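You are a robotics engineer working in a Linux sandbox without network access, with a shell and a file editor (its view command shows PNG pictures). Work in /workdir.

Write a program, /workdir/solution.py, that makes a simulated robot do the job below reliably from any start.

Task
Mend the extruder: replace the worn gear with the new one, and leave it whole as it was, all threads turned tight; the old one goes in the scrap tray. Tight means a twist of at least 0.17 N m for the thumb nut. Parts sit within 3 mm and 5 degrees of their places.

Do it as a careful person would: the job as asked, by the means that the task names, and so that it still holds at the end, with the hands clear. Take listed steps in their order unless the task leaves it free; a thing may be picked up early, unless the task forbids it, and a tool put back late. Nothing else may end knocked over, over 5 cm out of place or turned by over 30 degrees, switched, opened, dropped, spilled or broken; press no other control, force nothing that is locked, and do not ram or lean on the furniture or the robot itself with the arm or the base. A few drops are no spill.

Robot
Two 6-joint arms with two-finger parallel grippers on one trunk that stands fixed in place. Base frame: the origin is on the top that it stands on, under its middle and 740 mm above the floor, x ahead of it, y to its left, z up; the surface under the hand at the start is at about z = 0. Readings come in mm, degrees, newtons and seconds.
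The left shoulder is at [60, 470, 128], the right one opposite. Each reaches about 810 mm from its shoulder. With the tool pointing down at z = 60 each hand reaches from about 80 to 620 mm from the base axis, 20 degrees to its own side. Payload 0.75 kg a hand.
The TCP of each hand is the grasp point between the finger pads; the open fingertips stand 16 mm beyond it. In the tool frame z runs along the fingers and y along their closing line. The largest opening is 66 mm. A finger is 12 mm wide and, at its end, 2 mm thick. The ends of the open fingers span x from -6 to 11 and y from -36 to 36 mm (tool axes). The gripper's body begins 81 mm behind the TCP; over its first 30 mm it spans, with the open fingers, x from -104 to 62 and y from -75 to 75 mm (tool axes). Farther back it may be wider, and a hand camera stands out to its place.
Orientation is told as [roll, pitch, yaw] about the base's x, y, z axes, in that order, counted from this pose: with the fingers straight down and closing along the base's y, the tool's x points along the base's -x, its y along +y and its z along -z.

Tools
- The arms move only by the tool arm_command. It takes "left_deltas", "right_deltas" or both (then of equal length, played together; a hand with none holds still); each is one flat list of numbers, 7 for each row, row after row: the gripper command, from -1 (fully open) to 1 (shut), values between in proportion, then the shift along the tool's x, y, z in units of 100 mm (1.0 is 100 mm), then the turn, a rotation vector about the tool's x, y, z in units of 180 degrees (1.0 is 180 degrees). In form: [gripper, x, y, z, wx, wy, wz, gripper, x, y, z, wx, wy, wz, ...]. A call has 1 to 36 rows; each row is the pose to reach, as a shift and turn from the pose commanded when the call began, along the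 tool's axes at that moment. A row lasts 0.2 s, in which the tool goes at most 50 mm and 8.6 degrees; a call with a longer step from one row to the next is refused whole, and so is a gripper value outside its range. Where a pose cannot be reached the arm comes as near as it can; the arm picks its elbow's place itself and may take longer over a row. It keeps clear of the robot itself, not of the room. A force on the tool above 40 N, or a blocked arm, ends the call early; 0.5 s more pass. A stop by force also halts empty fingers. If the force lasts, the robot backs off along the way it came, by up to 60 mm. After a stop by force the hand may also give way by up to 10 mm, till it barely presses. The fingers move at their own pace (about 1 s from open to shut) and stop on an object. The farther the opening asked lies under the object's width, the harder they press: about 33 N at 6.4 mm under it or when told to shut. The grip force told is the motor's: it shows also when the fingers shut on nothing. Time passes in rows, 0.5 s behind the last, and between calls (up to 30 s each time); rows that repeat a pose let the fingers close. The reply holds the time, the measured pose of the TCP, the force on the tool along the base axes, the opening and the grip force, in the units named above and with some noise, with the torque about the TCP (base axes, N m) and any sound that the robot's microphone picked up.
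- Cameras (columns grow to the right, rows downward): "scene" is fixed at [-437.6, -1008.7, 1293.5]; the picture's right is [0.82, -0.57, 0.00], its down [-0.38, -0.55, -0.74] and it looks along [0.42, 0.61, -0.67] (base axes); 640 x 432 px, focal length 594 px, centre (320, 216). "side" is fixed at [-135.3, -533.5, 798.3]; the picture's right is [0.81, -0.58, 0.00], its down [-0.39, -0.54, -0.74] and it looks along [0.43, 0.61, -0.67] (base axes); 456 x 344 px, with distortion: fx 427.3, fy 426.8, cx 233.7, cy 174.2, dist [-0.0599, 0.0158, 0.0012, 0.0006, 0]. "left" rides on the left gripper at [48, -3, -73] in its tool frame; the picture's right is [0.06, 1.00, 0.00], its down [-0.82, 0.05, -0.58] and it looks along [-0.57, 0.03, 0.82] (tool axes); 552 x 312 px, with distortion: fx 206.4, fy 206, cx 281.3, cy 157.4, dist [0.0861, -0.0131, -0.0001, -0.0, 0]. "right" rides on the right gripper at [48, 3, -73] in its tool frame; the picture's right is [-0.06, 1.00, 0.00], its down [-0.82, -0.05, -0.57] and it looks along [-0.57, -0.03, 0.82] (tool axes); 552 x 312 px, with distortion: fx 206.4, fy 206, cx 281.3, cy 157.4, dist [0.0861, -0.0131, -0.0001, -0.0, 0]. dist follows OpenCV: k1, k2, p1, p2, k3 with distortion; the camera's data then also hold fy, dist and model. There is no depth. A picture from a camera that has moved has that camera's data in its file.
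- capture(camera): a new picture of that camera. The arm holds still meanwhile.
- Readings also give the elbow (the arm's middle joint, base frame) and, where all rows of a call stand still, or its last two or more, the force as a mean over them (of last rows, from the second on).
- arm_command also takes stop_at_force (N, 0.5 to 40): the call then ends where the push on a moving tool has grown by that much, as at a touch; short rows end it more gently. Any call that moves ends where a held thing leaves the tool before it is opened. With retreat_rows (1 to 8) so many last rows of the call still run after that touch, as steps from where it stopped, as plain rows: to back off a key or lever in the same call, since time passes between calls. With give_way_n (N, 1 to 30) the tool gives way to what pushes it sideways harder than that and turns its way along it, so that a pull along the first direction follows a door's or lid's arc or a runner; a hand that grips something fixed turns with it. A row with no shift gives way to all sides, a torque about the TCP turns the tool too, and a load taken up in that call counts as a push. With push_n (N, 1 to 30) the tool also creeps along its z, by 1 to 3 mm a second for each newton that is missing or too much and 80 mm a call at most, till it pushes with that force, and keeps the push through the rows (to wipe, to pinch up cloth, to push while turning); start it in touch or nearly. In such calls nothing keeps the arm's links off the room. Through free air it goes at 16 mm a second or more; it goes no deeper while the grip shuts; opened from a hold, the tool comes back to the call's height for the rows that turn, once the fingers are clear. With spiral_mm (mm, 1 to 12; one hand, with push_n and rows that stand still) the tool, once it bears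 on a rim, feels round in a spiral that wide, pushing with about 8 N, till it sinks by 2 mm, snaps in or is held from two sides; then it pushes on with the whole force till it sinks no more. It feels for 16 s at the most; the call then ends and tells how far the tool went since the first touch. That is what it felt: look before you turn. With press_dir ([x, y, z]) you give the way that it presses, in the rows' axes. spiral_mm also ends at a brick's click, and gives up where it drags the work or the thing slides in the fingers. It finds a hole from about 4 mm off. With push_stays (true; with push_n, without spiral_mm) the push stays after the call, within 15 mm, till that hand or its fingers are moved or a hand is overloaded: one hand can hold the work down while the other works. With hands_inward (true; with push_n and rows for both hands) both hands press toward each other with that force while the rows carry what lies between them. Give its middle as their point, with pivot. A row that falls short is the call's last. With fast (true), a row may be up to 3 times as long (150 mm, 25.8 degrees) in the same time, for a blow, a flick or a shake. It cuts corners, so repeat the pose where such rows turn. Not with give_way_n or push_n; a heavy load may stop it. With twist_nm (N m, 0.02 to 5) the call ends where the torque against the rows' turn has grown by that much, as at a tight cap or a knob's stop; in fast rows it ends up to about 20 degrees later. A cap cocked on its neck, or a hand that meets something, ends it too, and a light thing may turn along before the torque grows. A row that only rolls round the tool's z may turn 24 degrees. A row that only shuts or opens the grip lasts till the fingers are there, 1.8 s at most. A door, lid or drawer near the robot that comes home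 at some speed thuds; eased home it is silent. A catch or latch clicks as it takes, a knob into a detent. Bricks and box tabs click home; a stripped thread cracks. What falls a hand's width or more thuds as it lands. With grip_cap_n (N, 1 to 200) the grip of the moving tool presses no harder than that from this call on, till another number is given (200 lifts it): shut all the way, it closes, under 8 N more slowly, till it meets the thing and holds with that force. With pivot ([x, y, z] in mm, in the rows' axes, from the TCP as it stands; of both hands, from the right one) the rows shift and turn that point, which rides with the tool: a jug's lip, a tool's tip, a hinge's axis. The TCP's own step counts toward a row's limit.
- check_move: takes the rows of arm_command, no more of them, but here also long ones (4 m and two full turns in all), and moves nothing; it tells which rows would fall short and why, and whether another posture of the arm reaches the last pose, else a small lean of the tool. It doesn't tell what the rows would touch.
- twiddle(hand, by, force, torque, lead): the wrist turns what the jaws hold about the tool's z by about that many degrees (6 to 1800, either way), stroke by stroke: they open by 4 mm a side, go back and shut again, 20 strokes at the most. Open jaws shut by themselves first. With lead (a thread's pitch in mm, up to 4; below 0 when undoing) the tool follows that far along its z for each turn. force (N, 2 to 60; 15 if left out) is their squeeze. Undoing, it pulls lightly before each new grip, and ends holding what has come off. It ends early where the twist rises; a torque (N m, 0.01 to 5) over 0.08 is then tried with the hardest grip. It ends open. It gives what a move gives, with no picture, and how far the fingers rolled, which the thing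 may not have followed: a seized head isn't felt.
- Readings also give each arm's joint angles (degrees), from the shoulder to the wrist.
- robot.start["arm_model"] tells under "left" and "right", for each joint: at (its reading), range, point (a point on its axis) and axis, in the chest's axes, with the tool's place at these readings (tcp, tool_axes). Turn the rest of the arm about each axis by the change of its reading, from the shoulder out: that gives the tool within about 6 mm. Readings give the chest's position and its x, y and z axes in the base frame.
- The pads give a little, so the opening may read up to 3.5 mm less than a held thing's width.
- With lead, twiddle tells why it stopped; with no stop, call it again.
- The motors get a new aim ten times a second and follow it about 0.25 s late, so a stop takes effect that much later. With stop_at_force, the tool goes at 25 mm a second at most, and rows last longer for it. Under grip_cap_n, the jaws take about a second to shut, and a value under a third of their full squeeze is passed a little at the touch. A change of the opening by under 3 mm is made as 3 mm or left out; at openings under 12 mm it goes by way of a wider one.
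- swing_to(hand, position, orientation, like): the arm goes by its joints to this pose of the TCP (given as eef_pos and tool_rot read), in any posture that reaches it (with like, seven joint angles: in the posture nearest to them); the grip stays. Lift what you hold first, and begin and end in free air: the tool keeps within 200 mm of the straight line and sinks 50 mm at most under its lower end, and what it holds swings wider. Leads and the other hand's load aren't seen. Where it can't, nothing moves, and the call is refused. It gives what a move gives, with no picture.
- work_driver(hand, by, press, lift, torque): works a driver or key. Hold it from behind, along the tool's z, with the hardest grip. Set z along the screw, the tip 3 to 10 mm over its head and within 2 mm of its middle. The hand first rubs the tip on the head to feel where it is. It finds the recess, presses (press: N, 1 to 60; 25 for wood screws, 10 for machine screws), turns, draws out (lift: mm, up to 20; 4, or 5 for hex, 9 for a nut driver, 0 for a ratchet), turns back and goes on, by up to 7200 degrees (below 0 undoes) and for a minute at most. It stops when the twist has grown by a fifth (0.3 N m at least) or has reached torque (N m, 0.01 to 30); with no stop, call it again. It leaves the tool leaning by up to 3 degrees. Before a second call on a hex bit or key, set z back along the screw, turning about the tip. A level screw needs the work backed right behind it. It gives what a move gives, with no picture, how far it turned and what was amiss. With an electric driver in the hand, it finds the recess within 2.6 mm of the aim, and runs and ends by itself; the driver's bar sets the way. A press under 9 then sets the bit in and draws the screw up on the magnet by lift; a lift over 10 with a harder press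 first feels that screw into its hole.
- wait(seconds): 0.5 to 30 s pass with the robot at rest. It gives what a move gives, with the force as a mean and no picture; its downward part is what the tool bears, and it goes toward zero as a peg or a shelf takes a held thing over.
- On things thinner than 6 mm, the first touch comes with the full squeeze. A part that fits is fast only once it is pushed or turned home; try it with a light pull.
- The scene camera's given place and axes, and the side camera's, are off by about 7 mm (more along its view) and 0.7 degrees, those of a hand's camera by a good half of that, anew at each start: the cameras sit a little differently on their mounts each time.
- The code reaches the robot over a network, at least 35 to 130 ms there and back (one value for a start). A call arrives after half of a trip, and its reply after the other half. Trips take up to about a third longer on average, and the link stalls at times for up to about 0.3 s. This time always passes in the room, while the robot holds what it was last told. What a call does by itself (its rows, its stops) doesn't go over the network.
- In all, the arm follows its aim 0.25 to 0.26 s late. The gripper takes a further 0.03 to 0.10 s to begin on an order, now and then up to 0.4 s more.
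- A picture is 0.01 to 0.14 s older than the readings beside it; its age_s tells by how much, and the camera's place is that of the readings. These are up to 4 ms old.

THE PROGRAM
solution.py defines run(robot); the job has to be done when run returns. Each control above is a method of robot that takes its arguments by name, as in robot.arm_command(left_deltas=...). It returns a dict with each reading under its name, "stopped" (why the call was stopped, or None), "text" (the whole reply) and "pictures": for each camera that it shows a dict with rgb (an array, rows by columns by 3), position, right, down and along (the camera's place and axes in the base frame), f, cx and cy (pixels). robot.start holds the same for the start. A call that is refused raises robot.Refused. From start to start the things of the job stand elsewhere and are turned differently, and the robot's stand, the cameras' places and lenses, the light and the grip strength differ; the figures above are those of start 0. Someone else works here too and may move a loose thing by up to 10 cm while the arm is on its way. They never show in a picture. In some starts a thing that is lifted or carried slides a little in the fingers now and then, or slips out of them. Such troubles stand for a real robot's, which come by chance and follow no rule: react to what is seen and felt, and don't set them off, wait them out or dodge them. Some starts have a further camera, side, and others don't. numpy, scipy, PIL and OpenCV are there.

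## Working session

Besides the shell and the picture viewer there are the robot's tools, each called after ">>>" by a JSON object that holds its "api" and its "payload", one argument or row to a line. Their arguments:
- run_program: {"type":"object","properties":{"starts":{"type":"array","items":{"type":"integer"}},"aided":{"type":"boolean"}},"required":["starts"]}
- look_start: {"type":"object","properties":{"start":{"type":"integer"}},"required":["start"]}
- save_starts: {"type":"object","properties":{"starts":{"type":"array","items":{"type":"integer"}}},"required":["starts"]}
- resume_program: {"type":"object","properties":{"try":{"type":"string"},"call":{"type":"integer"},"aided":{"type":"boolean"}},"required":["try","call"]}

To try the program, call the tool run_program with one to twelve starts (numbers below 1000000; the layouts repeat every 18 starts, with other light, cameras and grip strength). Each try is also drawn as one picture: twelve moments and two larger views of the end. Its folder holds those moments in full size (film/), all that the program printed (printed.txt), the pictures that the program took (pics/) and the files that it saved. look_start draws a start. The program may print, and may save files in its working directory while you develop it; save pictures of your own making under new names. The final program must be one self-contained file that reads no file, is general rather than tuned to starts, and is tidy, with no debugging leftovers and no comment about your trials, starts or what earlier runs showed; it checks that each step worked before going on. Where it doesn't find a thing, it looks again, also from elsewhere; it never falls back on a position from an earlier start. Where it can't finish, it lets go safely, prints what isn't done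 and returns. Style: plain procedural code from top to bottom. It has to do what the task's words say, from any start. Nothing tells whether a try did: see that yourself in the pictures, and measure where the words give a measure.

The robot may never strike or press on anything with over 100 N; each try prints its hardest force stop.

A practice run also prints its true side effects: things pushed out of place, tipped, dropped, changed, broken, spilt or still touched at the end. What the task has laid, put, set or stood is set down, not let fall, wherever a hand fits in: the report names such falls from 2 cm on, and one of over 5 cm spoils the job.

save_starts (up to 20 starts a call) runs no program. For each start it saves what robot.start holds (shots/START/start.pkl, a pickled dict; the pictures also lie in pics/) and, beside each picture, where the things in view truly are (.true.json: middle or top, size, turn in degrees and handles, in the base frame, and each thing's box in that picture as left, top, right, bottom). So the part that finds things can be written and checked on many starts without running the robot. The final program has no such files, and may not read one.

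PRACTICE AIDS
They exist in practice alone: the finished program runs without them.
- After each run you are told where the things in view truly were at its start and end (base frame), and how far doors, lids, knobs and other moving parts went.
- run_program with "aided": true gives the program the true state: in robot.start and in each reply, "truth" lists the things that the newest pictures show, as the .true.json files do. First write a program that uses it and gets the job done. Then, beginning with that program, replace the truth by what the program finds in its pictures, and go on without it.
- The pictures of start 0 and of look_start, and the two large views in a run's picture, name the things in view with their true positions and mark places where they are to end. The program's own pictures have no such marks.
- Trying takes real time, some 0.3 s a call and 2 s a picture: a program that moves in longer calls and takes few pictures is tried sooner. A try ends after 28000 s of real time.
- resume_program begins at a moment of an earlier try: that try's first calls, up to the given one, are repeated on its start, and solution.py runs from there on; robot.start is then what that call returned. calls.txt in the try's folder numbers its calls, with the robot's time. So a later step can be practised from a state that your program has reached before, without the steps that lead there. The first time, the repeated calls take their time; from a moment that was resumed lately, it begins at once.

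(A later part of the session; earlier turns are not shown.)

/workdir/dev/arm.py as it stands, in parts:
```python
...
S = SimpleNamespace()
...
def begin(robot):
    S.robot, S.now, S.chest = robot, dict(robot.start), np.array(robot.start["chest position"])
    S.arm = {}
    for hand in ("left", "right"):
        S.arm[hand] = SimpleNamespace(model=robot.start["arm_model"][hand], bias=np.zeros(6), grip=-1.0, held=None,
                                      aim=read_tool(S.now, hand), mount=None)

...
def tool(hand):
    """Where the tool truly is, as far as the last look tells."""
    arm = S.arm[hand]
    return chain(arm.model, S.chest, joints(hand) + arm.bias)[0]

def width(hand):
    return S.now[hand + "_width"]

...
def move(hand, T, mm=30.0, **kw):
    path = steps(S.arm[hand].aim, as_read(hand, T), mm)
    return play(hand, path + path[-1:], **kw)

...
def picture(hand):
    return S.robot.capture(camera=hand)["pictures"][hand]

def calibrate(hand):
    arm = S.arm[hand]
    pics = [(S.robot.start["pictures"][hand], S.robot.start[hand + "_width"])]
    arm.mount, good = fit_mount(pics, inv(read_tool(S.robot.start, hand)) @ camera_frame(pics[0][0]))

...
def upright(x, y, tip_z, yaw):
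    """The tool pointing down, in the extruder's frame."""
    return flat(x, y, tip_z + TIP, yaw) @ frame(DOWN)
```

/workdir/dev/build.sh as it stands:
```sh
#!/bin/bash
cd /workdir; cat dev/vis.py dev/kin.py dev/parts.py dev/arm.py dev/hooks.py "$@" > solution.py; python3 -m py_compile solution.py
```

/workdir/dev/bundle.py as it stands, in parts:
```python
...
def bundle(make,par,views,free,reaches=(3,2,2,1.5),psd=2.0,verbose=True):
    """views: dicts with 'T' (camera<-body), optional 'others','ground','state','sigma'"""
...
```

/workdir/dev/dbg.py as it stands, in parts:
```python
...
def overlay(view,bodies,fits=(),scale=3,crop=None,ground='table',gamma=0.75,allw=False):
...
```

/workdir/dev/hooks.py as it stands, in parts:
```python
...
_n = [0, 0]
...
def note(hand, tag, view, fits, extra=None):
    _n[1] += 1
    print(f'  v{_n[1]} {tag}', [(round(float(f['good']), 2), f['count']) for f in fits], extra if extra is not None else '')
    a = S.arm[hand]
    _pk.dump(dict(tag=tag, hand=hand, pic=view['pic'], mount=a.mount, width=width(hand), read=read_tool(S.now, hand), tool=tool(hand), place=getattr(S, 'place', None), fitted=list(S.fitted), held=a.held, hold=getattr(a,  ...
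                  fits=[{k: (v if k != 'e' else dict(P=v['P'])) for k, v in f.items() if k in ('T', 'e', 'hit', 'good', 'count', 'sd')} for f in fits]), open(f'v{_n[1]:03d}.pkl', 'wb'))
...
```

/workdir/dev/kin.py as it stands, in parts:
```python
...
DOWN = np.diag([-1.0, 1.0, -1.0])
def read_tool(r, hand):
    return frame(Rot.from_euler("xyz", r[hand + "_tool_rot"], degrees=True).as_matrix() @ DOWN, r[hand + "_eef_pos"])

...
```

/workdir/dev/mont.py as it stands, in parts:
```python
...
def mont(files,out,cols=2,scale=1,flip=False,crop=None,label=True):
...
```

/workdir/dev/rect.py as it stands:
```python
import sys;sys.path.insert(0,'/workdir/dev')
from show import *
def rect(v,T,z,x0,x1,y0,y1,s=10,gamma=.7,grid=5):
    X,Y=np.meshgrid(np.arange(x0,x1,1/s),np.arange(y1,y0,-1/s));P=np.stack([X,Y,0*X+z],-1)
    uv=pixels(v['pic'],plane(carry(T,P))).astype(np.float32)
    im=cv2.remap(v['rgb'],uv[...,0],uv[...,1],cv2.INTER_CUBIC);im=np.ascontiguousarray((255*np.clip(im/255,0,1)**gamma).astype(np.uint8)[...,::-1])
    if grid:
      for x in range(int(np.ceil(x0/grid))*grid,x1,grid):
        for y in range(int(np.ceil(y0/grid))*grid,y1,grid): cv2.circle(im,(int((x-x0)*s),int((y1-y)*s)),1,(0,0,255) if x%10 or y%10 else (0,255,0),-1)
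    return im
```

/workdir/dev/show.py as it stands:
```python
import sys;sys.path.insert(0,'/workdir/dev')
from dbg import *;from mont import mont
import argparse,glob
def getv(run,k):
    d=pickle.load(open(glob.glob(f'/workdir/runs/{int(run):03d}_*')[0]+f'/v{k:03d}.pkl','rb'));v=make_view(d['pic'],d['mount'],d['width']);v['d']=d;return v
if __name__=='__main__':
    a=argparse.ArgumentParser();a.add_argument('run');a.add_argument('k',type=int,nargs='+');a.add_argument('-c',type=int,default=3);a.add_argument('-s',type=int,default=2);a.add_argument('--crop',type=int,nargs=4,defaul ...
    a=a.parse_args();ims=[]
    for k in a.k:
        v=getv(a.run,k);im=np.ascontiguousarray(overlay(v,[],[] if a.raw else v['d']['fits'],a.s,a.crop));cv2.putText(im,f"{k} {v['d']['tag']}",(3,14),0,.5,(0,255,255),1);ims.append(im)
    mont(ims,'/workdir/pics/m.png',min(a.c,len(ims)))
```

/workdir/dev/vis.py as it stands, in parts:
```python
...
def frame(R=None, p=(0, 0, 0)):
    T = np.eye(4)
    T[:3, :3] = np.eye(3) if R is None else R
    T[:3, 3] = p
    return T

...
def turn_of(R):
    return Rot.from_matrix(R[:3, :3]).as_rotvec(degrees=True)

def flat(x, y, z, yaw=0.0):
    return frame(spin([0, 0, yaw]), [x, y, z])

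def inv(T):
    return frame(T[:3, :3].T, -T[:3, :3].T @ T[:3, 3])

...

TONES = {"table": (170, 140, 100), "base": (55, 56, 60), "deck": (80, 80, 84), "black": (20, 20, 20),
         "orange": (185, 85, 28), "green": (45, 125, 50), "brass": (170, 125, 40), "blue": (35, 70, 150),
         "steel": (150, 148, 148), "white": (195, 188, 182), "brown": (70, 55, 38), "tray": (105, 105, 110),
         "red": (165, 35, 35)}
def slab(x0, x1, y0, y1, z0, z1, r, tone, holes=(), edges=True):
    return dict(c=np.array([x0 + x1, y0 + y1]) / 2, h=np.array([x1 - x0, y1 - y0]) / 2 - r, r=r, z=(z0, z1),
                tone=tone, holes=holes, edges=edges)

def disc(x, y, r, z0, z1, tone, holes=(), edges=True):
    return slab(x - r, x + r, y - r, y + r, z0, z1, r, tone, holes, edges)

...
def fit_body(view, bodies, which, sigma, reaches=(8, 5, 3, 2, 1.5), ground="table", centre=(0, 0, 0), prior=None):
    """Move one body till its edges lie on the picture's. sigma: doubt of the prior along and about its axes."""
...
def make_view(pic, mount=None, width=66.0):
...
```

View /workdir/pics/m.png

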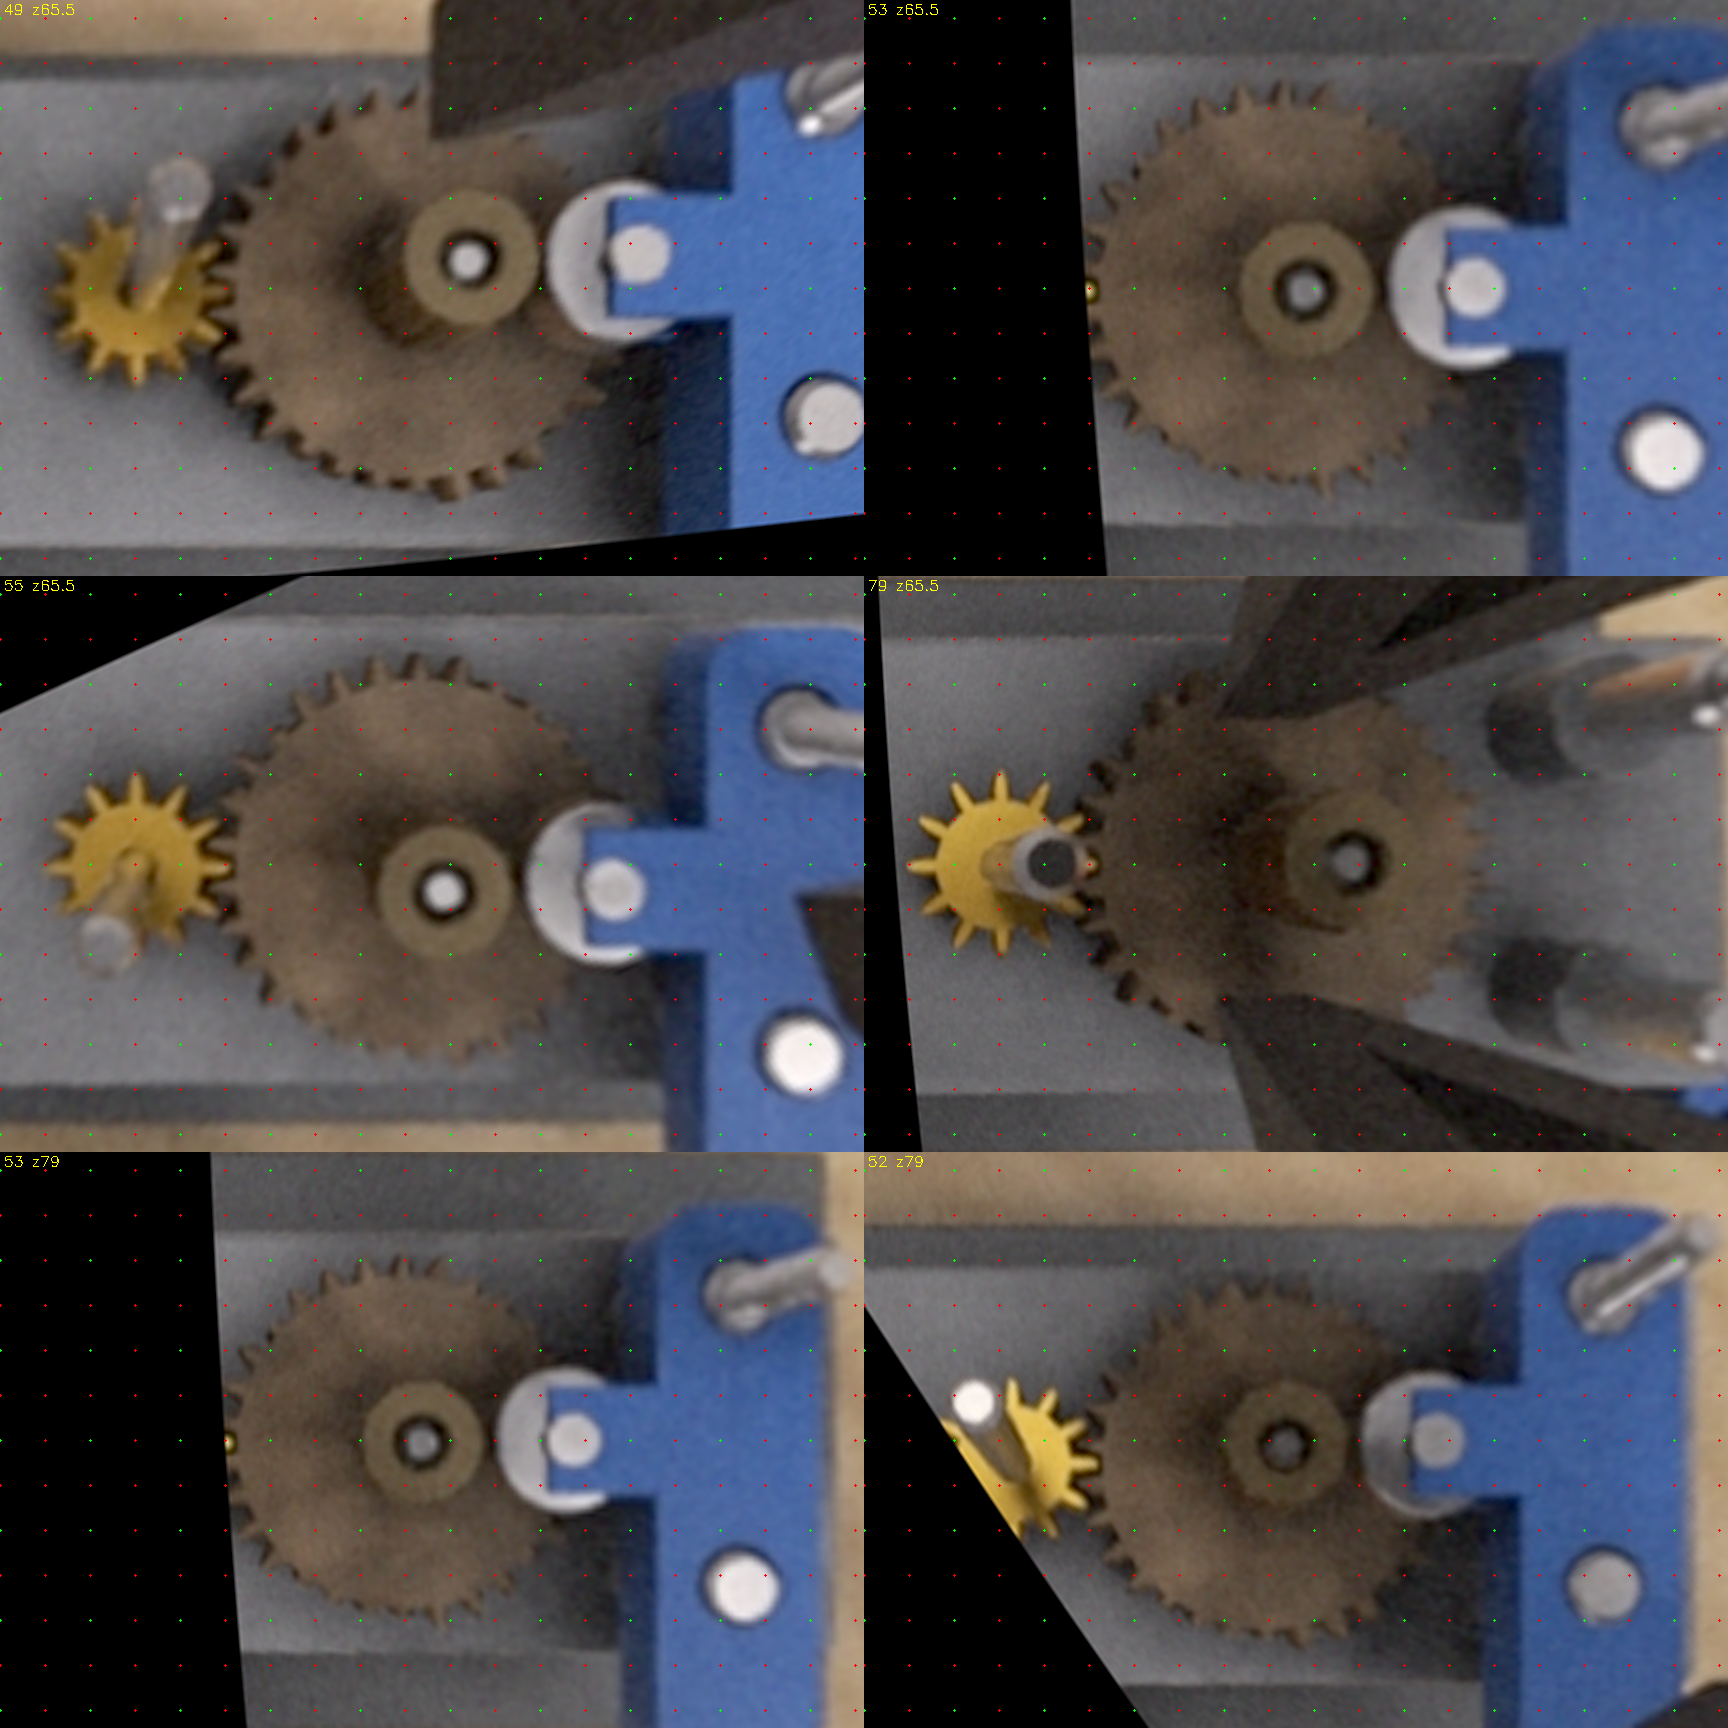

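```bash
cd /workdir && cat > dev/t7.py <<'EOF'
from rect import *
from bundle import bundle
TONES.update(deck=(108,108,112),base=(62,63,66),brown=(95,75,55))
P=dict(cx0=-78.1,cx1=56.1,cy=26.1,cz0=80.2,cz1=86,cr=8.5,wx=6.8,wr=13.8,nr=11.55,nz=98.9,kr=13.55,kz0=90.2,kz1=107.5,bx=89.7,by=51.8,bz=9.6,dx0=-79.8,dx1=65.8,dy=28.4,dz0=49.5,dz1=55.2,
 lx0=33,lx1=51,ly0=-50,ly1=26,lr=5.5,kx=-25.1,lz0=67,lz1=79,qx=20.5,qy=6,qz=76,ex=23,er=8,ez=75,px=-25.1,pr=7.3,pz=65.5,gx=6.8,gr=20.6,gz=65.5,hr=4.4,hx=42,hy=16,bxh=42,byh=16)
def make(p,state):
    globals().update(p)
    s=[slab(-bx,bx,-by,by,0,bz,0.01,'base'),slab(dx0,dx1,-dy,dy,dz0,dz1,0.01,'deck'),slab(-72,60,-20,20,8,50,0.01,'base',edges=False),
       disc(px,0,pr,57.5,pz,'brass'),disc(-25.1,0,3,65,101,'steel',edges=False),disc(-66,0,9,55,80,'deck',edges=False),disc(-66,0,2.5,80,97,'steel',edges=False),disc(42,16,2.5,79,97,'steel',edges=False),
       disc(42,16,4,67,79.1,'steel',edges=False),disc(42,-16,4,67,79.1,'steel',edges=False),disc(42,16,7,55,67,'deck',edges=False),disc(42,-16,7,55,67,'deck',edges=False)]
    if 'knob' in state: s+=[disc(kx,0,kr,kz0,kz1,'green')]
    if 'nut A' in state: s+=[disc(-66,0,nr,cz1,nz,'brass')]
    if 'nut B' in state: s+=[disc(42,16,nr,cz1,nz,'brass')]
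    if 'cover' in state: s+=[slab(cx0,cx1,-cy,cy,cz0,cz1,cr,'orange',[(wx,0,wr)])]
    if 'lever' in state: s+=[slab(lx0,lx1,ly0,ly1,lz0,lz1,lr,'blue'),slab(qx,36,-qy,qy,qz,lz1,.01,'blue'),disc(ex,0,er,70,ez,'white')]
    if 'worn gear' in state: s+=[disc(6.8,0,23,57.5,65.5,'brown',edges=False),disc(6.8,0,6.7,65.5,79,'brown',edges=False)]
    return s
V=[]
for k in [1,2,3,4,10,11,12,13,20,21,22]+list(range(48,61))+list(range(67,80))+list(range(85,96)):
    v=getv(13,k);v['state']=v['d']['fitted'];v['T']=fit_body(v,[(make(P,v['state']),v['d']['fits'][0]['T'])],0,[3,3,3,1,1,1],(3,2,2,1.5),centre=(0,0,70))['T'];v['k']=k;V.append(v)
p=bundle(make,P,V,[k for k in P if k not in('cz1','gx','gr','gz','hr','hx','hy','bxh','byh')])
prev=None
for v in V:
    d=v['d'];Tt=d['place']@inv(v['T'])@inv(d['mount']);print(v['k'],(Tt[:3,3]-d['read'][:3,3]).round(1),turn_of(Tt@inv(d['read'])).round(1),v['fit']['hit'].mean().round(2),v['fit']['hit'].sum())
mont([overlay(v,None,[v['fit']],scale=2,crop=(100,0,460,190)) for v in V if v['k'] in (48,51,53,55,60,67,78,86,90)],'/workdir/pics/m.png',3)
EOF
cd dev && python3 t7.py
```

```text
median |r| 0.122 inliers 0.97
cx0=-78.06±0.06, cx1=56.03±0.05, cy=25.96±0.03, cz0=80.05±0.11, cr=8.33±0.10, wx=6.82±0.04, wr=13.80±0.04, nr=11.53±0.02, nz=98.90±0.07, kr=13.65±0.03, kz0=90.40±0.23, kz1=107.17±0.13, bx=89.66±0.09, by=51.76±0.06, bz=9.41±0.12, dx0=-79.92±0.10, dx1=66.10±0.07, dy=27.98±0.03, dz0=48.66±0.14, dz1=54.78±0.09, lx0=32.91±0.07, lx1=50.98±0.08, ly0=-49.73±0.11, ly1=26.04±0.07, lr=5.28±0.08, kx=-24.99±0.06, lz0=67.21±0.15, lz1=78.91±0.11, qx=21.02±0.10, qy=5.97±0.05, qz=77.99±0.54, ex=23.68±0.08, er=8.02±0.04, ez=76.56±0.11, px=-24.82±0.09, pr=7.26±0.04, pz=65.51±0.19
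1 [0.2 1.1 0.9] [0.3 0.3 1.6] 0.85 267
2 [0.2 1.  1.1] [0.3 0.3 1.6] 0.75 181
3 [0. 1. 1.] [0.4 0.2 1.6] 0.75 173
4 [0.3 0.8 1. ] [0.4 0.2 1.6] 0.69 172
10 [0.6 0.7 0.7] [ 0.4 -0.   1.5] 0.75 148
11 [-0.2  0.6  0.7] [0.4 0.1 1.6] 0.64 121
12 [-0.2  0.6  0.9] [0.4 0.  1.7] 0.65 119
13 [0.1 0.6 0.6] [ 0.5 -0.2  1.6] 0.51 124
20 [0.5 1.3 0.8] [0.3 0.3 1.6] 0.83 313
21 [0.6 1.5 0.6] [0.3 0.4 1.6] 0.82 271
22 [0.7 1.3 0.5] [0.3 0.4 1.6] 0.77 256
48 [-1.2 -1.7  0.8] [ 0.4  0.2 -0.1] 0.8 182
49 [-0.  -1.4  0.9] [ 0.4  0.3 -0.2] 0.82 196
50 [-1.2 -2.1  0.5] [0.3 0.4 0.1] 0.84 227
51 [-1.4 -2.9  0.4] [ 0.5  0.3 -0.1] 0.77 171
52 [-1.5 -2.   0.6] [-0.   0.4 -0. ] 0.76 151
53 [-1.6 -1.9  0.9] [ 0.1  0.6 -0. ] 0.83 143
54 [-0.6 -1.2  0.8] [0.  0.6 0.1] 0.83 230
55 [-1.1 -1.4  0.8] [ 0.2  1.1 -0. ] 0.78 218
56 [-1.  -1.3  0.6] [-0.1  0.5 -0. ] 0.8 183
57 [-0.7 -1.4  0.9] [ 0.3  0.5 -0. ] 0.78 161
58 [-2.1 -1.6  0.3] [0.6 0.3 0.1] 0.77 165
59 [-1.8 -1.7  0.5] [0.4 0.3 0.1] 0.77 166
60 [-1.9 -1.4  0.5] [0.4 0.3 0.2] 0.71 168
67 [-0.3 -1.6  0.9] [0.4 0.6 0.1] 0.81 93
68 [-0.3 -1.1  0.7] [ 0.3  0.2 -0.1] 0.86 166
69 [-1.  -1.9  0.3] [ 0.2  0.5 -0. ] 0.87 171
70 [-1.  -2.5  0.6] [ 0.3  0.5 -0. ] 0.84 122
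71 [-1.  -1.5  0.6] [-0.1  0.6  0. ] 0.83 123
72 [-1.3 -2.1  0.4] [ 0.1  0.8 -0.1] 0.98 93
73 [-0.5 -1.   0.8] [-0.   0.6  0. ] 0.74 118
74 [-1.1 -1.1  1.1] [ 0.  1. -0.] 0.89 145
75 [-0.7 -1.   0.8] [-0.1  0.7  0.1] 0.9 143
76 [-0.4 -1.6  0.8] [0.4 0.6 0. ] 0.83 94
77 [-0.3 -2.2  0.7] [0.3 1.1 0.1] 0.71 92
78 [-0.7 -1.8  0.6] [0.  0.8 0. ] 0.69 90
79 [-1.1 -1.2  0.8] [-0.1  0.7  0.2] 0.62 89
85 [0.8 0.9 1. ] [-0.   0.6  0. ] 0.81 143
86 [-0.4 -1.3  0.7] [0.1 0.9 0.1] 0.71 63
87 [-0.4 -1.   1.1] [0.3 0.3 0.1] 0.76 78
88 [-1.  -2.   0.5] [0.4 0.5 0. ] 0.78 93
89 [-0.9 -2.3  0.5] [0.3 0.5 0.1] 0.83 121
90 [-0.8 -1.6  0.8] [0.  0.7 0.1] 0.87 123
91 [-1.4 -1.8  0.7] [-0.1  0.7 -0.1] 1.0 83
92 [-0.2 -1.1  0.6] [0.1 0.7 0.1] 0.77 114
93 [-1.2 -0.7  0.9] [ 0.  1. -0.] 0.85 143
94 [-0.5 -1.4  0.9] [0.1 0.7 0.1] 0.91 145
95 [-1.1 -1.6  0.8] [0.2 0.5 0.1] 0.76 92
```

View /workdir/pics/m.png

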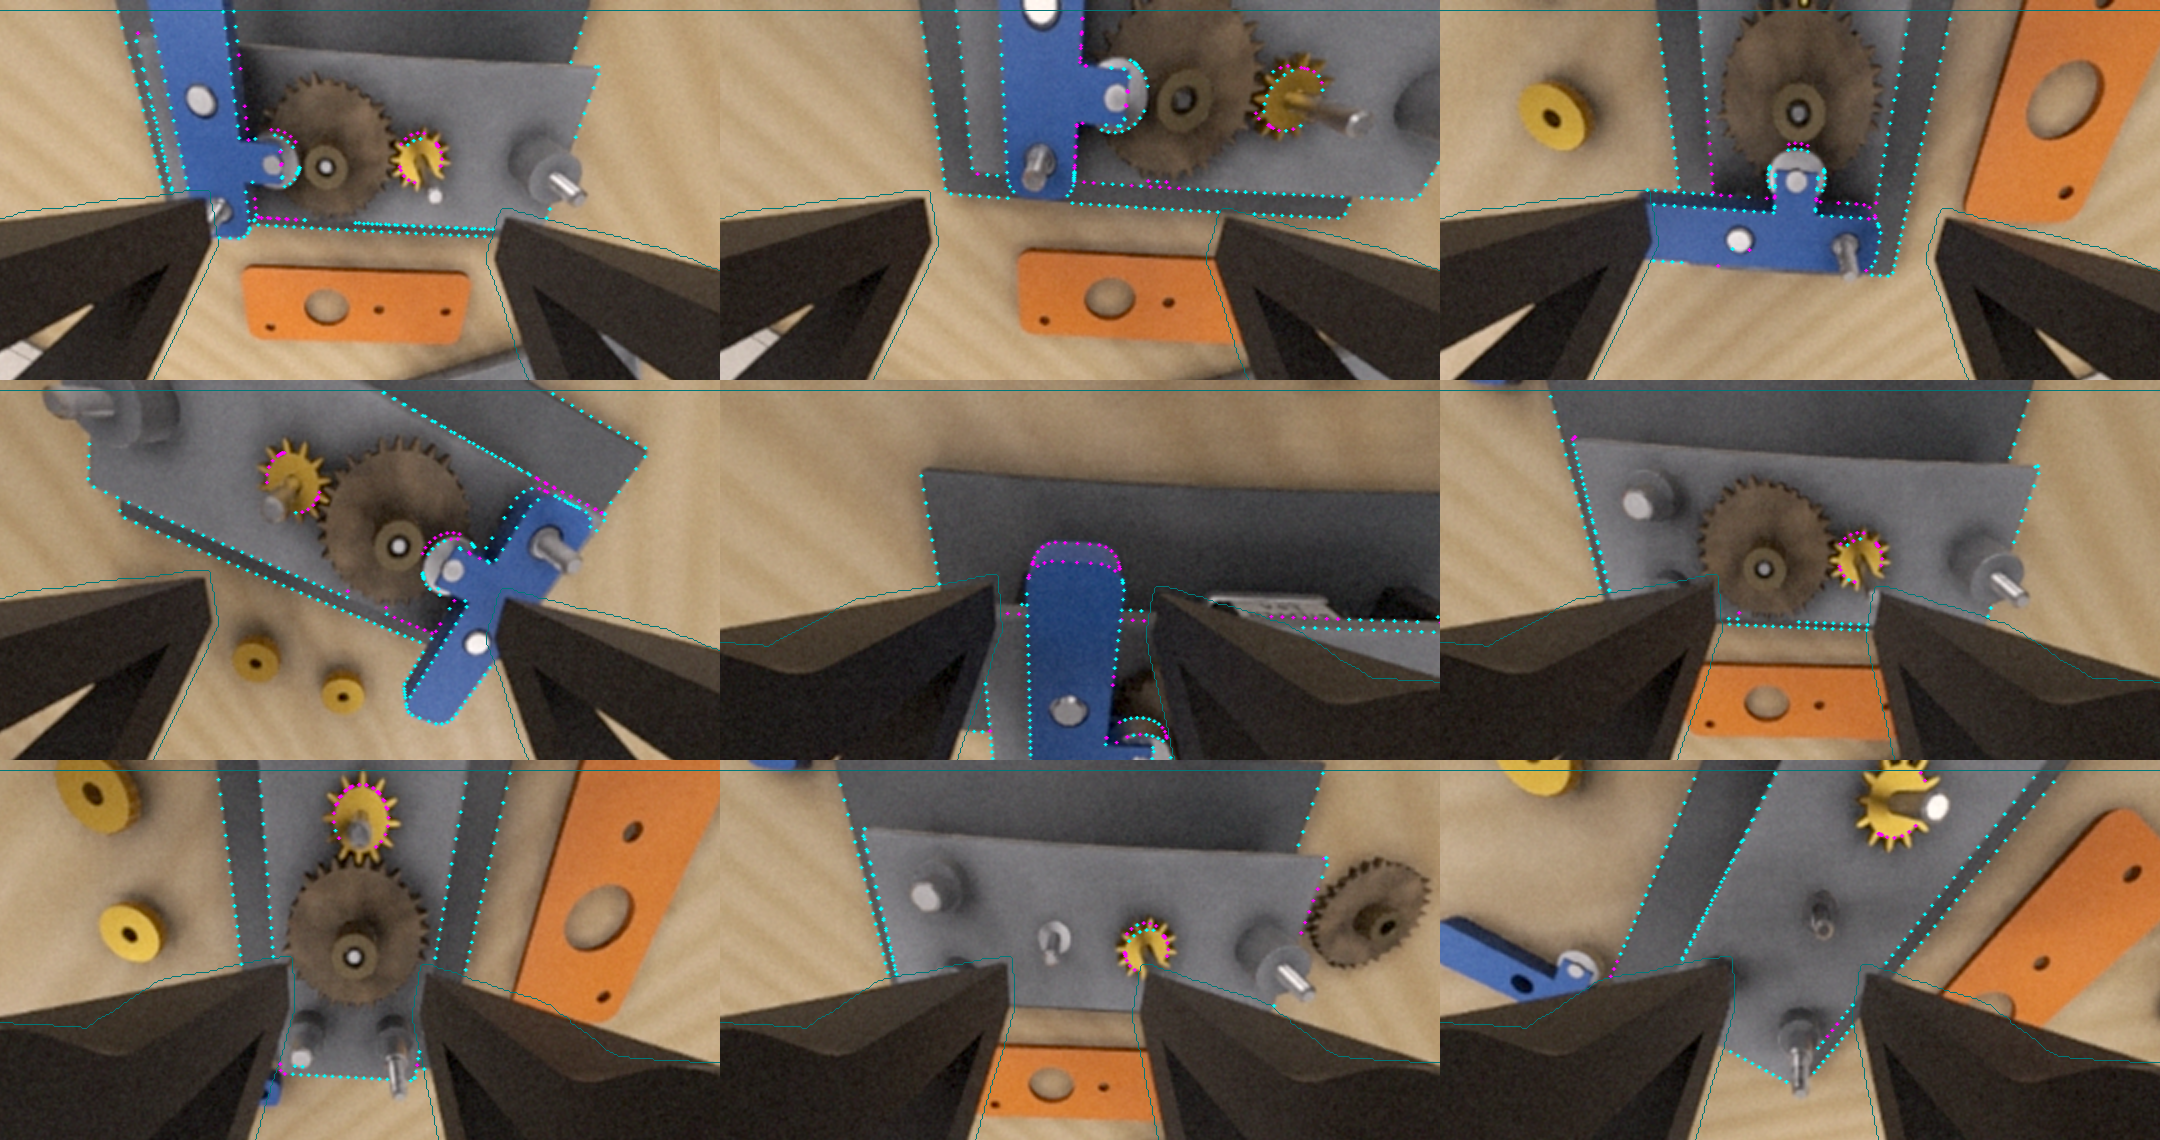

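```bash
cd /workdir && cat > dev/parts.py <<'EOF'
# ---------------------------------------------------------------- the extruder
# Every part is drawn where it sits in the whole extruder: x along the base plate, z up from the table.

STUD_A, STUD_B, SHAFT, PIN, POST = (-66.0, 0.0), (42.0, 16.0), (-25.0, 0.0), (6.8, 0.0), (42.0, -16.0)
FRAME = [slab(-89.7, 89.7, -51.8, 51.8, 0, 9.4, 0.01, "base"), slab(-79.9, 66.1, -28, 28, 48.7, 54.8, 0.01, "deck"),
         slab(-72, 60, -20, 20, 9.4, 48.7, 0.01, "base", edges=False), disc(*SHAFT, 7.25, 57.5, 65.5, "brass"),
         disc(*SHAFT, 3, 65.5, 101, "steel", edges=False), disc(*STUD_A, 9, 55, 80, "deck", edges=False),
         disc(*STUD_A, 2.5, 80, 97, "steel", edges=False), disc(*STUD_B, 2.5, 79, 97, "steel", edges=False),
         disc(*STUD_B, 4, 55, 79.1, "steel", edges=False), disc(*POST, 4, 55, 79.1, "steel", edges=False)]
SHAPES = {
    "knob": [disc(*SHAFT, 13.65, 90.3, 107.3, "green")],
    "nut A": [disc(*STUD_A, 11.55, 86, 98.9, "brass")],
    "nut B": [disc(*STUD_B, 11.55, 86, 98.9, "brass")],
    "cover": [slab(-78.05, 56.05, -26, 26, 80, 86, 8.3, "orange", [(*PIN, 13.8)])],
    "lever": [slab(33, 51, -49.8, 26, 67.1, 79, 5.3, "blue"), slab(21, 36, -6, 6, 77, 79, 0.01, "blue"),
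              disc(23.7, 0, 8, 70, 76.6, "white")],
    "worn gear": [disc(*PIN, 23, 57.5, 65.5, "brown", edges=False), disc(*PIN, 6.7, 65.5, 79, "brown", edges=False)],
    "new gear": [disc(*PIN, 22.5, 57.5, 65.5, "white"), disc(*PIN, 6.7, 65.5, 79, "brass")],
}
EOF
sed -i 's/"base": (55, 56, 60), "deck": (80, 80, 84)/"base": (62, 63, 66), "deck": (108, 108, 112)/; s/"brown": (70, 55, 38)/"brown": (95, 75, 55)/' dev/vis.py
cat > dev/x3.py <<'EOF'
def snap(h, tag):
    a = S.arm[h]; view = make_view(picture(h), a.mount, width(h)); note(h, tag, view, [])
    _pk.dump({k: v for k, v in S.now.items() if k not in ('pictures',)}, open(f'r{_n[1]:03d}.pkl', 'wb'))
def run(robot):
    begin(robot); calibrate('left'); calibrate('right')
    tr = {t['name']: t for t in robot.start['truth']}; _pk.dump(dict(robot.start), open('start.pkl', 'wb'))
    ex = tr['extruder']
    S.place = flat(*ex['centre'][:2], 0, ex['yaw']); S.fitted = ['knob', 'nut A', 'nut B', 'cover', 'lever', 'worn gear']
    side = dict(left=1, right=-1)
    def rest(h): move(h, flat(250, 330 * side[h], 270) @ frame(DOWN))
    def reach(h, p): return np.hypot(p[0] - 60, p[1] - 470 * side[h])
    def at(h, x, y, z, yaw): move(h, upright(x, y, z, yaw))
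    for h in side:
        p = read_tool(S.now, h)[:3, 3]; move(h, flat(p[0], p[1], max(p[2], 230)) @ frame(DOWN)); rest(h)
    cam = robot.capture(camera='scene'); _pk.dump(cam, open('scene.pkl', 'wb'))
    for h in side:
        snap(h, 'rest')
        if reach(h, ex['centre']) < 560:
            for x, y, z, yaw in ((0, 0, 170, 90), (0, 0, 130, 90), (-40, 0, 130, 90), (40, 10, 130, 90), (0, 30, 130, 90), (0, 0, 130, 45), (0, 0, 130, 0 if h == 'left' else 180), (0, 0, 130, -60 if h == 'left' else 240), (0, 0, 150, 30 if h == 'left' else 150), (0, 0, 130, 90), (0, -80, 130, 90), (0, -100, 60, 90)):
                T = S.place @ upright(x, y, z, yaw)
                if reach(h, T[:3, 3]) < 560 and T[0, 3] > 130: move(h, T); snap(h, 'ex')
            move(h, flat(0, 0, 150 - tool(h)[2, 3]) @ tool(h))
        for name in ('new gear', 'scrap tray'):
            if name in tr and reach(h, tr[name]['centre']) < 540:
                x, y, _ = tr[name]['centre']
                for z, yaw in ((160, 0), (90, 0), (90, 50), (40, 50), (40, -40), (160, -40)):
                    at(h, x, y, z, yaw); snap(h, name)
        rest(h)
EOF
dev/build.sh dev/x3.py
```

```text
(no output)
```

>>> {"api": "run_program", "payload": {
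  "starts": [1,2,3,4,5,6,7,8,9,10,14,17],
  "aided": true
}}

```text
start 1: the program ran to its end; ended at 62 s after 58 calls; force stops 0; side effects: none; picture: runs/014_start1/film.png
truly, at the start (base frame, mm): extruder middle [205.0, 118.0, 50.0], turned -139.0 degrees; new gear middle [329.0, 481.0, 15.0], turned -115.0 degrees; idler lever middle [172.0, 105.0, 73.0], turned -139.0 degrees; extruder cover middle [213.0, 126.0, 83.0], turned -139.0 degrees; thumb nut middle [254.0, 162.0, 93.0], turned -139.0 degrees; thumb nut middle [184.0, 79.0, 92.0], turned -139.0 degrees; feed knob middle [223.0, 135.0, 99.0], turned -139.0 degrees; worn gear middle [199.0, 114.0, 68.0], turned -139.0 degrees; extruder tray top [292.0, -132.0, 4.0], turned -75.0 degrees; scrap tray middle [292.0, -132.0, 8.0], turned -75.0 degrees; extruder leaflet middle [531.0, 39.0, 133.0], turned -93.0 degrees; extruder spares tray middle [329.0, 481.0, 8.0], turned -115.0 degrees
truly, at the end (base frame, mm): extruder middle [205.0, 118.0, 50.0], turned -139.0 degrees; new gear middle [329.0, 481.0, 15.0], turned -115.0 degrees; idler lever middle [172.0, 105.0, 73.0], turned -139.0 degrees; extruder cover middle [213.0, 126.0, 83.0], turned -139.0 degrees; thumb nut middle [254.0, 162.0, 93.0], turned -139.0 degrees; thumb nut middle [184.0, 79.0, 92.0], turned -139.0 degrees; feed knob middle [223.0, 135.0, 99.0], turned -139.0 degrees; worn gear middle [199.0, 114.0, 68.0], turned -139.0 degrees; extruder tray top [292.0, -132.0, 4.0], turned -75.0 degrees; extruder spares tray middle [329.0, 481.0, 8.0], turned -115.0 degrees; scrap tray middle [292.0, -132.0, 8.0], turned -75.0 degrees; extruder leaflet middle [531.0, 39.0, 133.0], turned -93.0 degrees
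] 
#6 l arm_ tip [ -1.1  -2.9 169.1] F [-1.8, 8.2, -2.3] Mz 0.06 w 65.9 0.0   
  v2 ex [] 
#8 l arm_ tip [  0.   -0.3 132.9] F [0.2, -1.7, 4.3] Mz 0.06 w 65.9 0.0   
  v3 ex [] 
#10 l arm_ tip [-39.7   0.5 125.2] F [4.7, -11.1, 1.0] Mz 0.02 w 65.9 0.0   
  v4 ex [] 
#12 l arm_ tip [ 39.3   7.7 128.9] F [-2.6, 9.1, -2.4] Mz -0.01 w 65.9 0.0   
  v5 ex [] 
#14 l arm_ tip [ -0.2  28.7 129.2] F [-3.6, 9.7, -2.6] Mz 0.01 w 65.9 0.1   
  v6 ex [] 
#16 l arm_ tip [ -1.8   0.8 123.6] F [4.9, -11.9, 0.7] Mz 0.04 w 65.9 0.1   
  v7 ex [] 
#18 l arm_ tip [ -2.4  -0.2 123.8] F [0.8, -2.5, -2.9] Mz 0.02 w 65.9 0.1   
  v8 ex [] 
#20 l arm_ tip [ -1.7   0.8 124.2] F [0.8, -1.5, -3.2] Mz 0.01 w 65.9 0.0   
  v9 ex [] 
#22 l arm_ tip [ -1.7  -0.6 140.6] F [1.8, -2.4, -6.2] Mz -0.02 w 65.9 0.1   
  v10 ex [] 
#24 l arm_ tip [ -0.7   0.9 131.1] F [0.4, -2.2, 3.2] Mz -0.01 w 65.9 0.2   
  v11 ex [] 
#26 l arm_ tip [ -2.2 -78.1 126.3] F [3.0, -9.2, 0.9] Mz -0.03 w 65.9 0.1   
  v12 ex [] 
#28 l arm_ tip [ -2.3 -98.6  61.3] F [0.2, -0.7, 4.0] Mz 0.02 w 65.9 0.0   
  v13 ex [] 
#30 l arm_ tip [  -4.4 -100.4  127.9] F [-0.6, -1.4, -6.8] Mz 0.03 w 65.9 0.0   
#31 l arm_ tip [-329.4 -192.9  158.5] F [-6.8, -0.1, -4.4] Mz -0.02 w 65.9 0.0   
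  v14 new gear [] 
#33 l arm_ tip [-332.3 -190.5   92.6] F [-0.4, 0.7, 4.6] Mz 0.02 w 65.9 0.1   
  v15 new gear [] 
#35 l arm_ tip [-331.6 -190.9   91.1] F [1.5, 1.8, 3.3] Mz 0.01 w 65.9 0.2   
  v16 new gear [] 
#37 l arm_ tip [-331.7 -190.5   42.5] F [0.7, -0.6, 4.9] Mz -0.02 w 65.9 0.1   
  v17 new gear [] 
#39 l arm_ tip [-330.9 -190.5   40.7] F [3.1, 0.2, 2.9] Mz 0.07 w 65.9 0.1   
  v18 new gear [] 
#41 l arm_ tip [-329.4 -191.7  154.9] F [1.3, -1.0, -4.7] Mz 0.05 w 65.9 0.0   
  v19 new gear [] 
#43 l arm_ tip [-173.2 -131.2  252.4] F [-3.3, 2.2, -5.4] Mz -0.03 w 65.9 0.1   
  v20 rest [] 
#45 r arm_ tip [102.7 246.9 162. ] F [-4.6, -8.4, -2.2] Mz 0.02 w 65.9 0.0   
  v21 scrap tray [] 
#47 r arm_ tip [ 98.  245.7  96.3] F [0.4, 0.6, 4.5] Mz -0.02 w 65.9 0.1   
  v22 scrap tray [] 
#49 r arm_ tip [ 98.4 245.5  94.4] F [-3.3, -3.4, 1.0] Mz -0.01 w 65.9 0.1   
  v23 scrap tray [] 
#51 r arm_ tip [ 97.1 245.2  45.8] F [0.0, 0.2, 4.4] Mz 0.07 w 65.9 0.0   
  v24 scrap tray [] 
#53 r arm_ tip [ 97.2 245.4  43.6] F [1.8, 3.3, 2.5] Mz 0.0 w 65.9 0.1   
  v25 scrap tray [] 
#55 r arm_ tip [100.6 246.4 152.5] F [0.4, 0.6, -5.5] Mz 0.04 w 65.9 0.1   
  v26 scrap tray [] 
#57 r arm_ tip [260.2 368.  253. ] F [6.8, 5.5, 3.6] Mz -0.02 w 65.9 0.1

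start 2: the program ran to its end; ended at 61 s after 58 calls; force stops 0; side effects: none; picture: runs/014_start2/film.png
truly, at the start (base frame, mm): extruder middle [359.0, 84.0, 50.0], turned -85.0 degrees; new gear middle [266.0, 398.0, 15.0], turned -112.0 degrees; idler lever middle [351.0, 50.0, 73.0], turned -85.0 degrees; extruder cover middle [358.0, 95.0, 83.0], turned -85.0 degrees; thumb nut middle [353.0, 150.0, 93.0], turned -85.0 degrees; thumb nut middle [379.0, 44.0, 92.0], turned -85.0 degrees; feed knob middle [357.0, 109.0, 99.0], turned -85.0 degrees; worn gear middle [360.0, 77.0, 68.0], turned -85.0 degrees; extruder tray top [271.0, -186.0, 4.0], turned -55.0 degrees; scrap tray middle [271.0, -186.0, 8.0], turned -55.0 degrees; extruder leaflet middle [610.0, 79.0, 133.0], turned -87.0 degrees; extruder spares tray middle [266.0, 398.0, 8.0], turned -112.0 degrees
truly, at the end (base frame, mm): extruder middle [359.0, 84.0, 50.0], turned -85.0 degrees; new gear middle [266.0, 398.0, 15.0], turned -112.0 degrees; idler lever middle [351.0, 50.0, 73.0], turned -85.0 degrees; extruder cover middle [358.0, 95.0, 83.0], turned -85.0 degrees; thumb nut middle [353.0, 150.0, 93.0], turned -85.0 degrees; thumb nut middle [379.0, 44.0, 92.0], turned -85.0 degrees; feed knob middle [357.0, 109.0, 99.0], turned -85.0 degrees; worn gear middle [360.0, 77.0, 68.0], turned -85.0 degrees; extruder tray top [271.0, -186.0, 4.0], turned -55.0 degrees; extruder spares tray middle [266.0, 398.0, 8.0], turned -112.0 degrees; scrap tray middle [271.0, -186.0, 8.0], turned -55.0 degrees
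  -0.5 170.6] F [-8.3, 10.9, -4.9] Mz -0.05 w 65.9 0.0   
  v2 ex [] 
#8 l arm_ tip [ -1.3   0.2 133.4] F [1.6, -3.6, 4.6] Mz 0.03 w 65.9 0.1   
  v3 ex [] 
#10 l arm_ tip [-40.2   1.  123.2] F [9.5, -12.3, -0.1] Mz 0.0 w 65.9 0.2   
  v4 ex [] 
#12 l arm_ tip [ 40.6  10.7 134.2] F [-10.6, 15.0, -4.3] Mz 0.0 w 65.9 0.1   
  v5 ex [] 
#14 l arm_ tip [  2.8  32.1 119.6] F [13.4, -15.7, 2.7] Mz 0.0 w 65.9 0.1   
  v6 ex [] 
#16 l arm_ tip [  1.5   2.  121.5] F [11.2, -13.3, 2.0] Mz 0.01 w 65.9 0.1   
  v7 ex [] 
#18 l arm_ tip [  1.1   0.9 121.2] F [10.2, -14.6, 1.1] Mz 0.01 w 65.9 0.0   
  v8 ex [] 
#20 l arm_ tip [  0.9   0.6 122.2] F [5.5, -8.3, -1.4] Mz 0.02 w 65.9 0.0   
  v9 ex [] 
#22 l arm_ tip [  0.3   0.7 139.5] F [1.3, -1.1, -5.8] Mz 0.0 w 65.9 0.0   
  v10 ex [] 
#24 l arm_ tip [  0.6   0.9 124.2] F [8.6, -10.4, 1.3] Mz -0.01 w 65.9 0.1   
  v11 ex [] 
#26 l arm_ tip [ -0.4 -77.9 123.4] F [6.5, -13.2, 0.7] Mz -0.01 w 65.9 0.0   
  v12 ex [] 
#28 l arm_ tip [  0.6 -98.9  65.9] F [1.1, -1.1, 4.0] Mz 0.03 w 65.9 0.0   
  v13 ex [] 
#30 l arm_ tip [ -1.6 -98.4 124.8] F [1.6, -2.1, -6.4] Mz -0.01 w 65.9 0.0   
#31 l arm_ tip [-319.6  -65.7  158.7] F [7.1, -3.2, 1.5] Mz -0.02 w 65.9 0.0   
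  v14 new gear [] 
#33 l arm_ tip [-319.2  -63.8   90.2] F [-0.1, -0.3, 4.6] Mz -0.06 w 65.9 0.0   
  v15 new gear [] 
#35 l arm_ tip [-319.3  -64.9   89.5] F [-0.2, 0.4, 1.9] Mz -0.03 w 65.9 0.1   
  v16 new gear [] 
#37 l arm_ tip [-317.4  -63.8   40.3] F [1.0, 0.7, 5.1] Mz -0.06 w 65.9 0.0   
  v17 new gear [] 
#39 l arm_ tip [-318.6  -64.8   40.1] F [2.5, -1.4, -2.4] Mz 0.07 w 65.9 0.1   
  v18 new gear [] 
#41 l arm_ tip [-320.   -67.3  154.2] F [2.5, -1.1, -5.1] Mz 0.04 w 65.9 0.0   
  v19 new gear [] 
#43 l arm_ tip [-256.2  -89.6  252.7] F [-3.2, 3.7, -5.0] Mz 0.0 w 65.9 0.0   
  v20 rest [] 
#45 r arm_ tip [ 265.5 -114.2  160.1] F [-4.5, -7.9, -2.2] Mz 0.0 w 65.9 0.0   
  v21 scrap tray [] 
#47 r arm_ tip [ 262.  -110.5   95. ] F [0.6, 1.7, 5.0] Mz -0.04 w 65.9 0.1   
  v22 scrap tray [] 
#49 r arm_ tip [ 262.2 -110.5   92.4] F [2.3, 1.4, 2.6] Mz -0.01 w 65.9 0.1   
  v23 scrap tray [] 
#51 r arm_ tip [ 259.8 -110.8   45.7] F [1.1, 0.8, 5.4] Mz -0.02 w 65.9 0.0   
  v24 scrap tray [] 
#53 r arm_ tip [ 260.4 -111.2   42.8] F [0.5, -0.3, 0.6] Mz 0.08 w 65.9 0.0   
  v25 scrap tray [] 
#55 r arm_ tip [ 262.6 -115.   153. ] F [0.5, 0.8, -6.0] Mz 0.01 w 65.9 0.0   
  v26 scrap tray [] 
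#57 r arm_ tip [ 403.  -145.5  253. ] F [3.8, 3.9, 1.4] Mz -0.02 w 65.9 0.1

start 3: the program ran to its end; ended at 68 s after 58 calls; force stops 0; side effects: none; picture: runs/014_start3/film.png
truly, at the start (base frame, mm): extruder middle [220.0, 105.0, 50.0], turned -51.0 degrees; new gear middle [390.0, 348.0, 15.0], turned -91.0 degrees; idler lever middle [232.0, 72.0, 73.0], turned -51.0 degrees; extruder cover middle [213.0, 114.0, 83.0], turned -51.0 degrees; thumb nut middle [178.0, 156.0, 93.0], turned -51.0 degrees; thumb nut middle [259.0, 83.0, 92.0], turned -51.0 degrees; feed knob middle [204.0, 125.0, 99.0], turned -51.0 degrees; worn gear middle [225.0, 100.0, 68.0], turned -51.0 degrees; extruder tray top [249.0, -209.0, 4.0], turned -64.0 degrees; extruder spares tray middle [390.0, 348.0, 8.0], turned -91.0 degrees; extruder leaflet middle [510.0, -35.0, 133.0], turned -91.0 degrees; scrap tray middle [249.0, -209.0, 8.0], turned -64.0 degrees
truly, at the end (base frame, mm): extruder middle [220.0, 105.0, 50.0], turned -51.0 degrees; new gear middle [390.0, 348.0, 15.0], turned -91.0 degrees; idler lever middle [232.0, 72.0, 73.0], turned -51.0 degrees; extruder cover middle [213.0, 114.0, 83.0], turned -51.0 degrees; thumb nut middle [178.0, 156.0, 93.0], turned -51.0 degrees; thumb nut middle [259.0, 83.0, 92.0], turned -51.0 degrees; feed knob middle [204.0, 125.0, 99.0], turned -51.0 degrees; worn gear middle [225.0, 100.0, 68.0], turned -51.0 degrees; extruder tray top [249.0, -209.0, 4.0], turned -64.0 degrees; scrap tray middle [249.0, -209.0, 8.0], turned -64.0 degrees; extruder spares tray middle [390.0, 348.0, 8.0], turned -91.0 degrees; extruder leaflet middle [510.0, -35.0, 133.0], turned -91.0 degrees
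6 l arm_ tip [ -2.5   1.4 168. ] F [-3.2, 9.8, -3.5] Mz 0.02 w 65.9 0.1   
  v2 ex [] 
#8 l arm_ tip [  1.8   0.2 133.9] F [-0.1, -1.5, 4.0] Mz 0.0 w 65.9 0.0   
  v3 ex [] 
#10 l arm_ tip [-38.3   1.9 125.8] F [4.8, -10.9, 0.9] Mz 0.01 w 65.9 0.1   
  v4 ex [] 
#12 l arm_ tip [ 39.   12.9 130.8] F [-5.8, 10.9, -4.1] Mz 0.0 w 65.9 0.1   
  v5 ex [] 
#14 l arm_ tip [  0.8  31.4 125.5] F [5.9, -12.2, 1.6] Mz 0.06 w 65.9 0.1   
  v6 ex [] 
#16 l arm_ tip [ -2.    2.3 128.9] F [-2.8, 7.0, 0.0] Mz 0.06 w 65.9 0.1   
  v7 ex [] 
#18 l arm_ tip [ -1.6   2.  129. ] F [-3.2, 6.4, -0.5] Mz 0.08 w 65.9 0.1   
  v8 ex [] 
#20 l arm_ tip [ -0.8   1.2 128.3] F [-2.3, 5.0, -0.7] Mz 0.01 w 65.9 0.0   
  v9 ex [] 
#22 l arm_ tip [ -0.9   1.9 142.5] F [-1.7, 2.2, -5.2] Mz -0.03 w 65.9 0.3   
  v10 ex [] 
#24 l arm_ tip [  1.7   0.5 132.3] F [0.7, -1.3, 4.9] Mz -0.04 w 65.9 0.1   
  v11 ex [] 
#26 l arm_ tip [  0.1 -79.3 127.9] F [-2.4, 12.0, -3.7] Mz 0.0 w 65.9 0.0   
  v12 ex [] 
#28 l arm_ tip [  2.8 -98.2  61.9] F [0.9, -2.7, 3.9] Mz 0.0 w 65.9 0.2   
  v13 ex [] 
#30 l arm_ tip [  3.2 -96.1 119.3] F [0.0, -0.7, -6.5] Mz 0.01 w 65.9 0.0   
#31 l arm_ tip [-85.6 283.4 158.5] F [-9.0, 3.2, -4.1] Mz -0.02 w 65.9 0.0   
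  v14 new gear [] 
#33 l arm_ tip [-82.1 285.8  93.6] F [0.9, 0.1, 4.5] Mz -0.07 w 65.9 0.1   
  v15 new gear [] 
#35 l arm_ tip [-81.9 284.6  91.3] F [-3.9, 1.2, 1.6] Mz -0.01 w 65.9 0.0   
  v16 new gear [] 
#37 l arm_ tip [-80.  286.   43.4] F [0.8, -1.7, 4.4] Mz -0.03 w 65.9 0.1   
  v17 new gear [] 
#39 l arm_ tip [-81.2 285.1  42. ] F [-5.1, 2.0, -0.3] Mz -0.02 w 65.9 0.1   
  v18 new gear [] 
#41 l arm_ tip [-82.7 284.1 152.8] F [1.2, 0.0, -6.6] Mz 0.02 w 65.9 0.1   
  v19 new gear [] 
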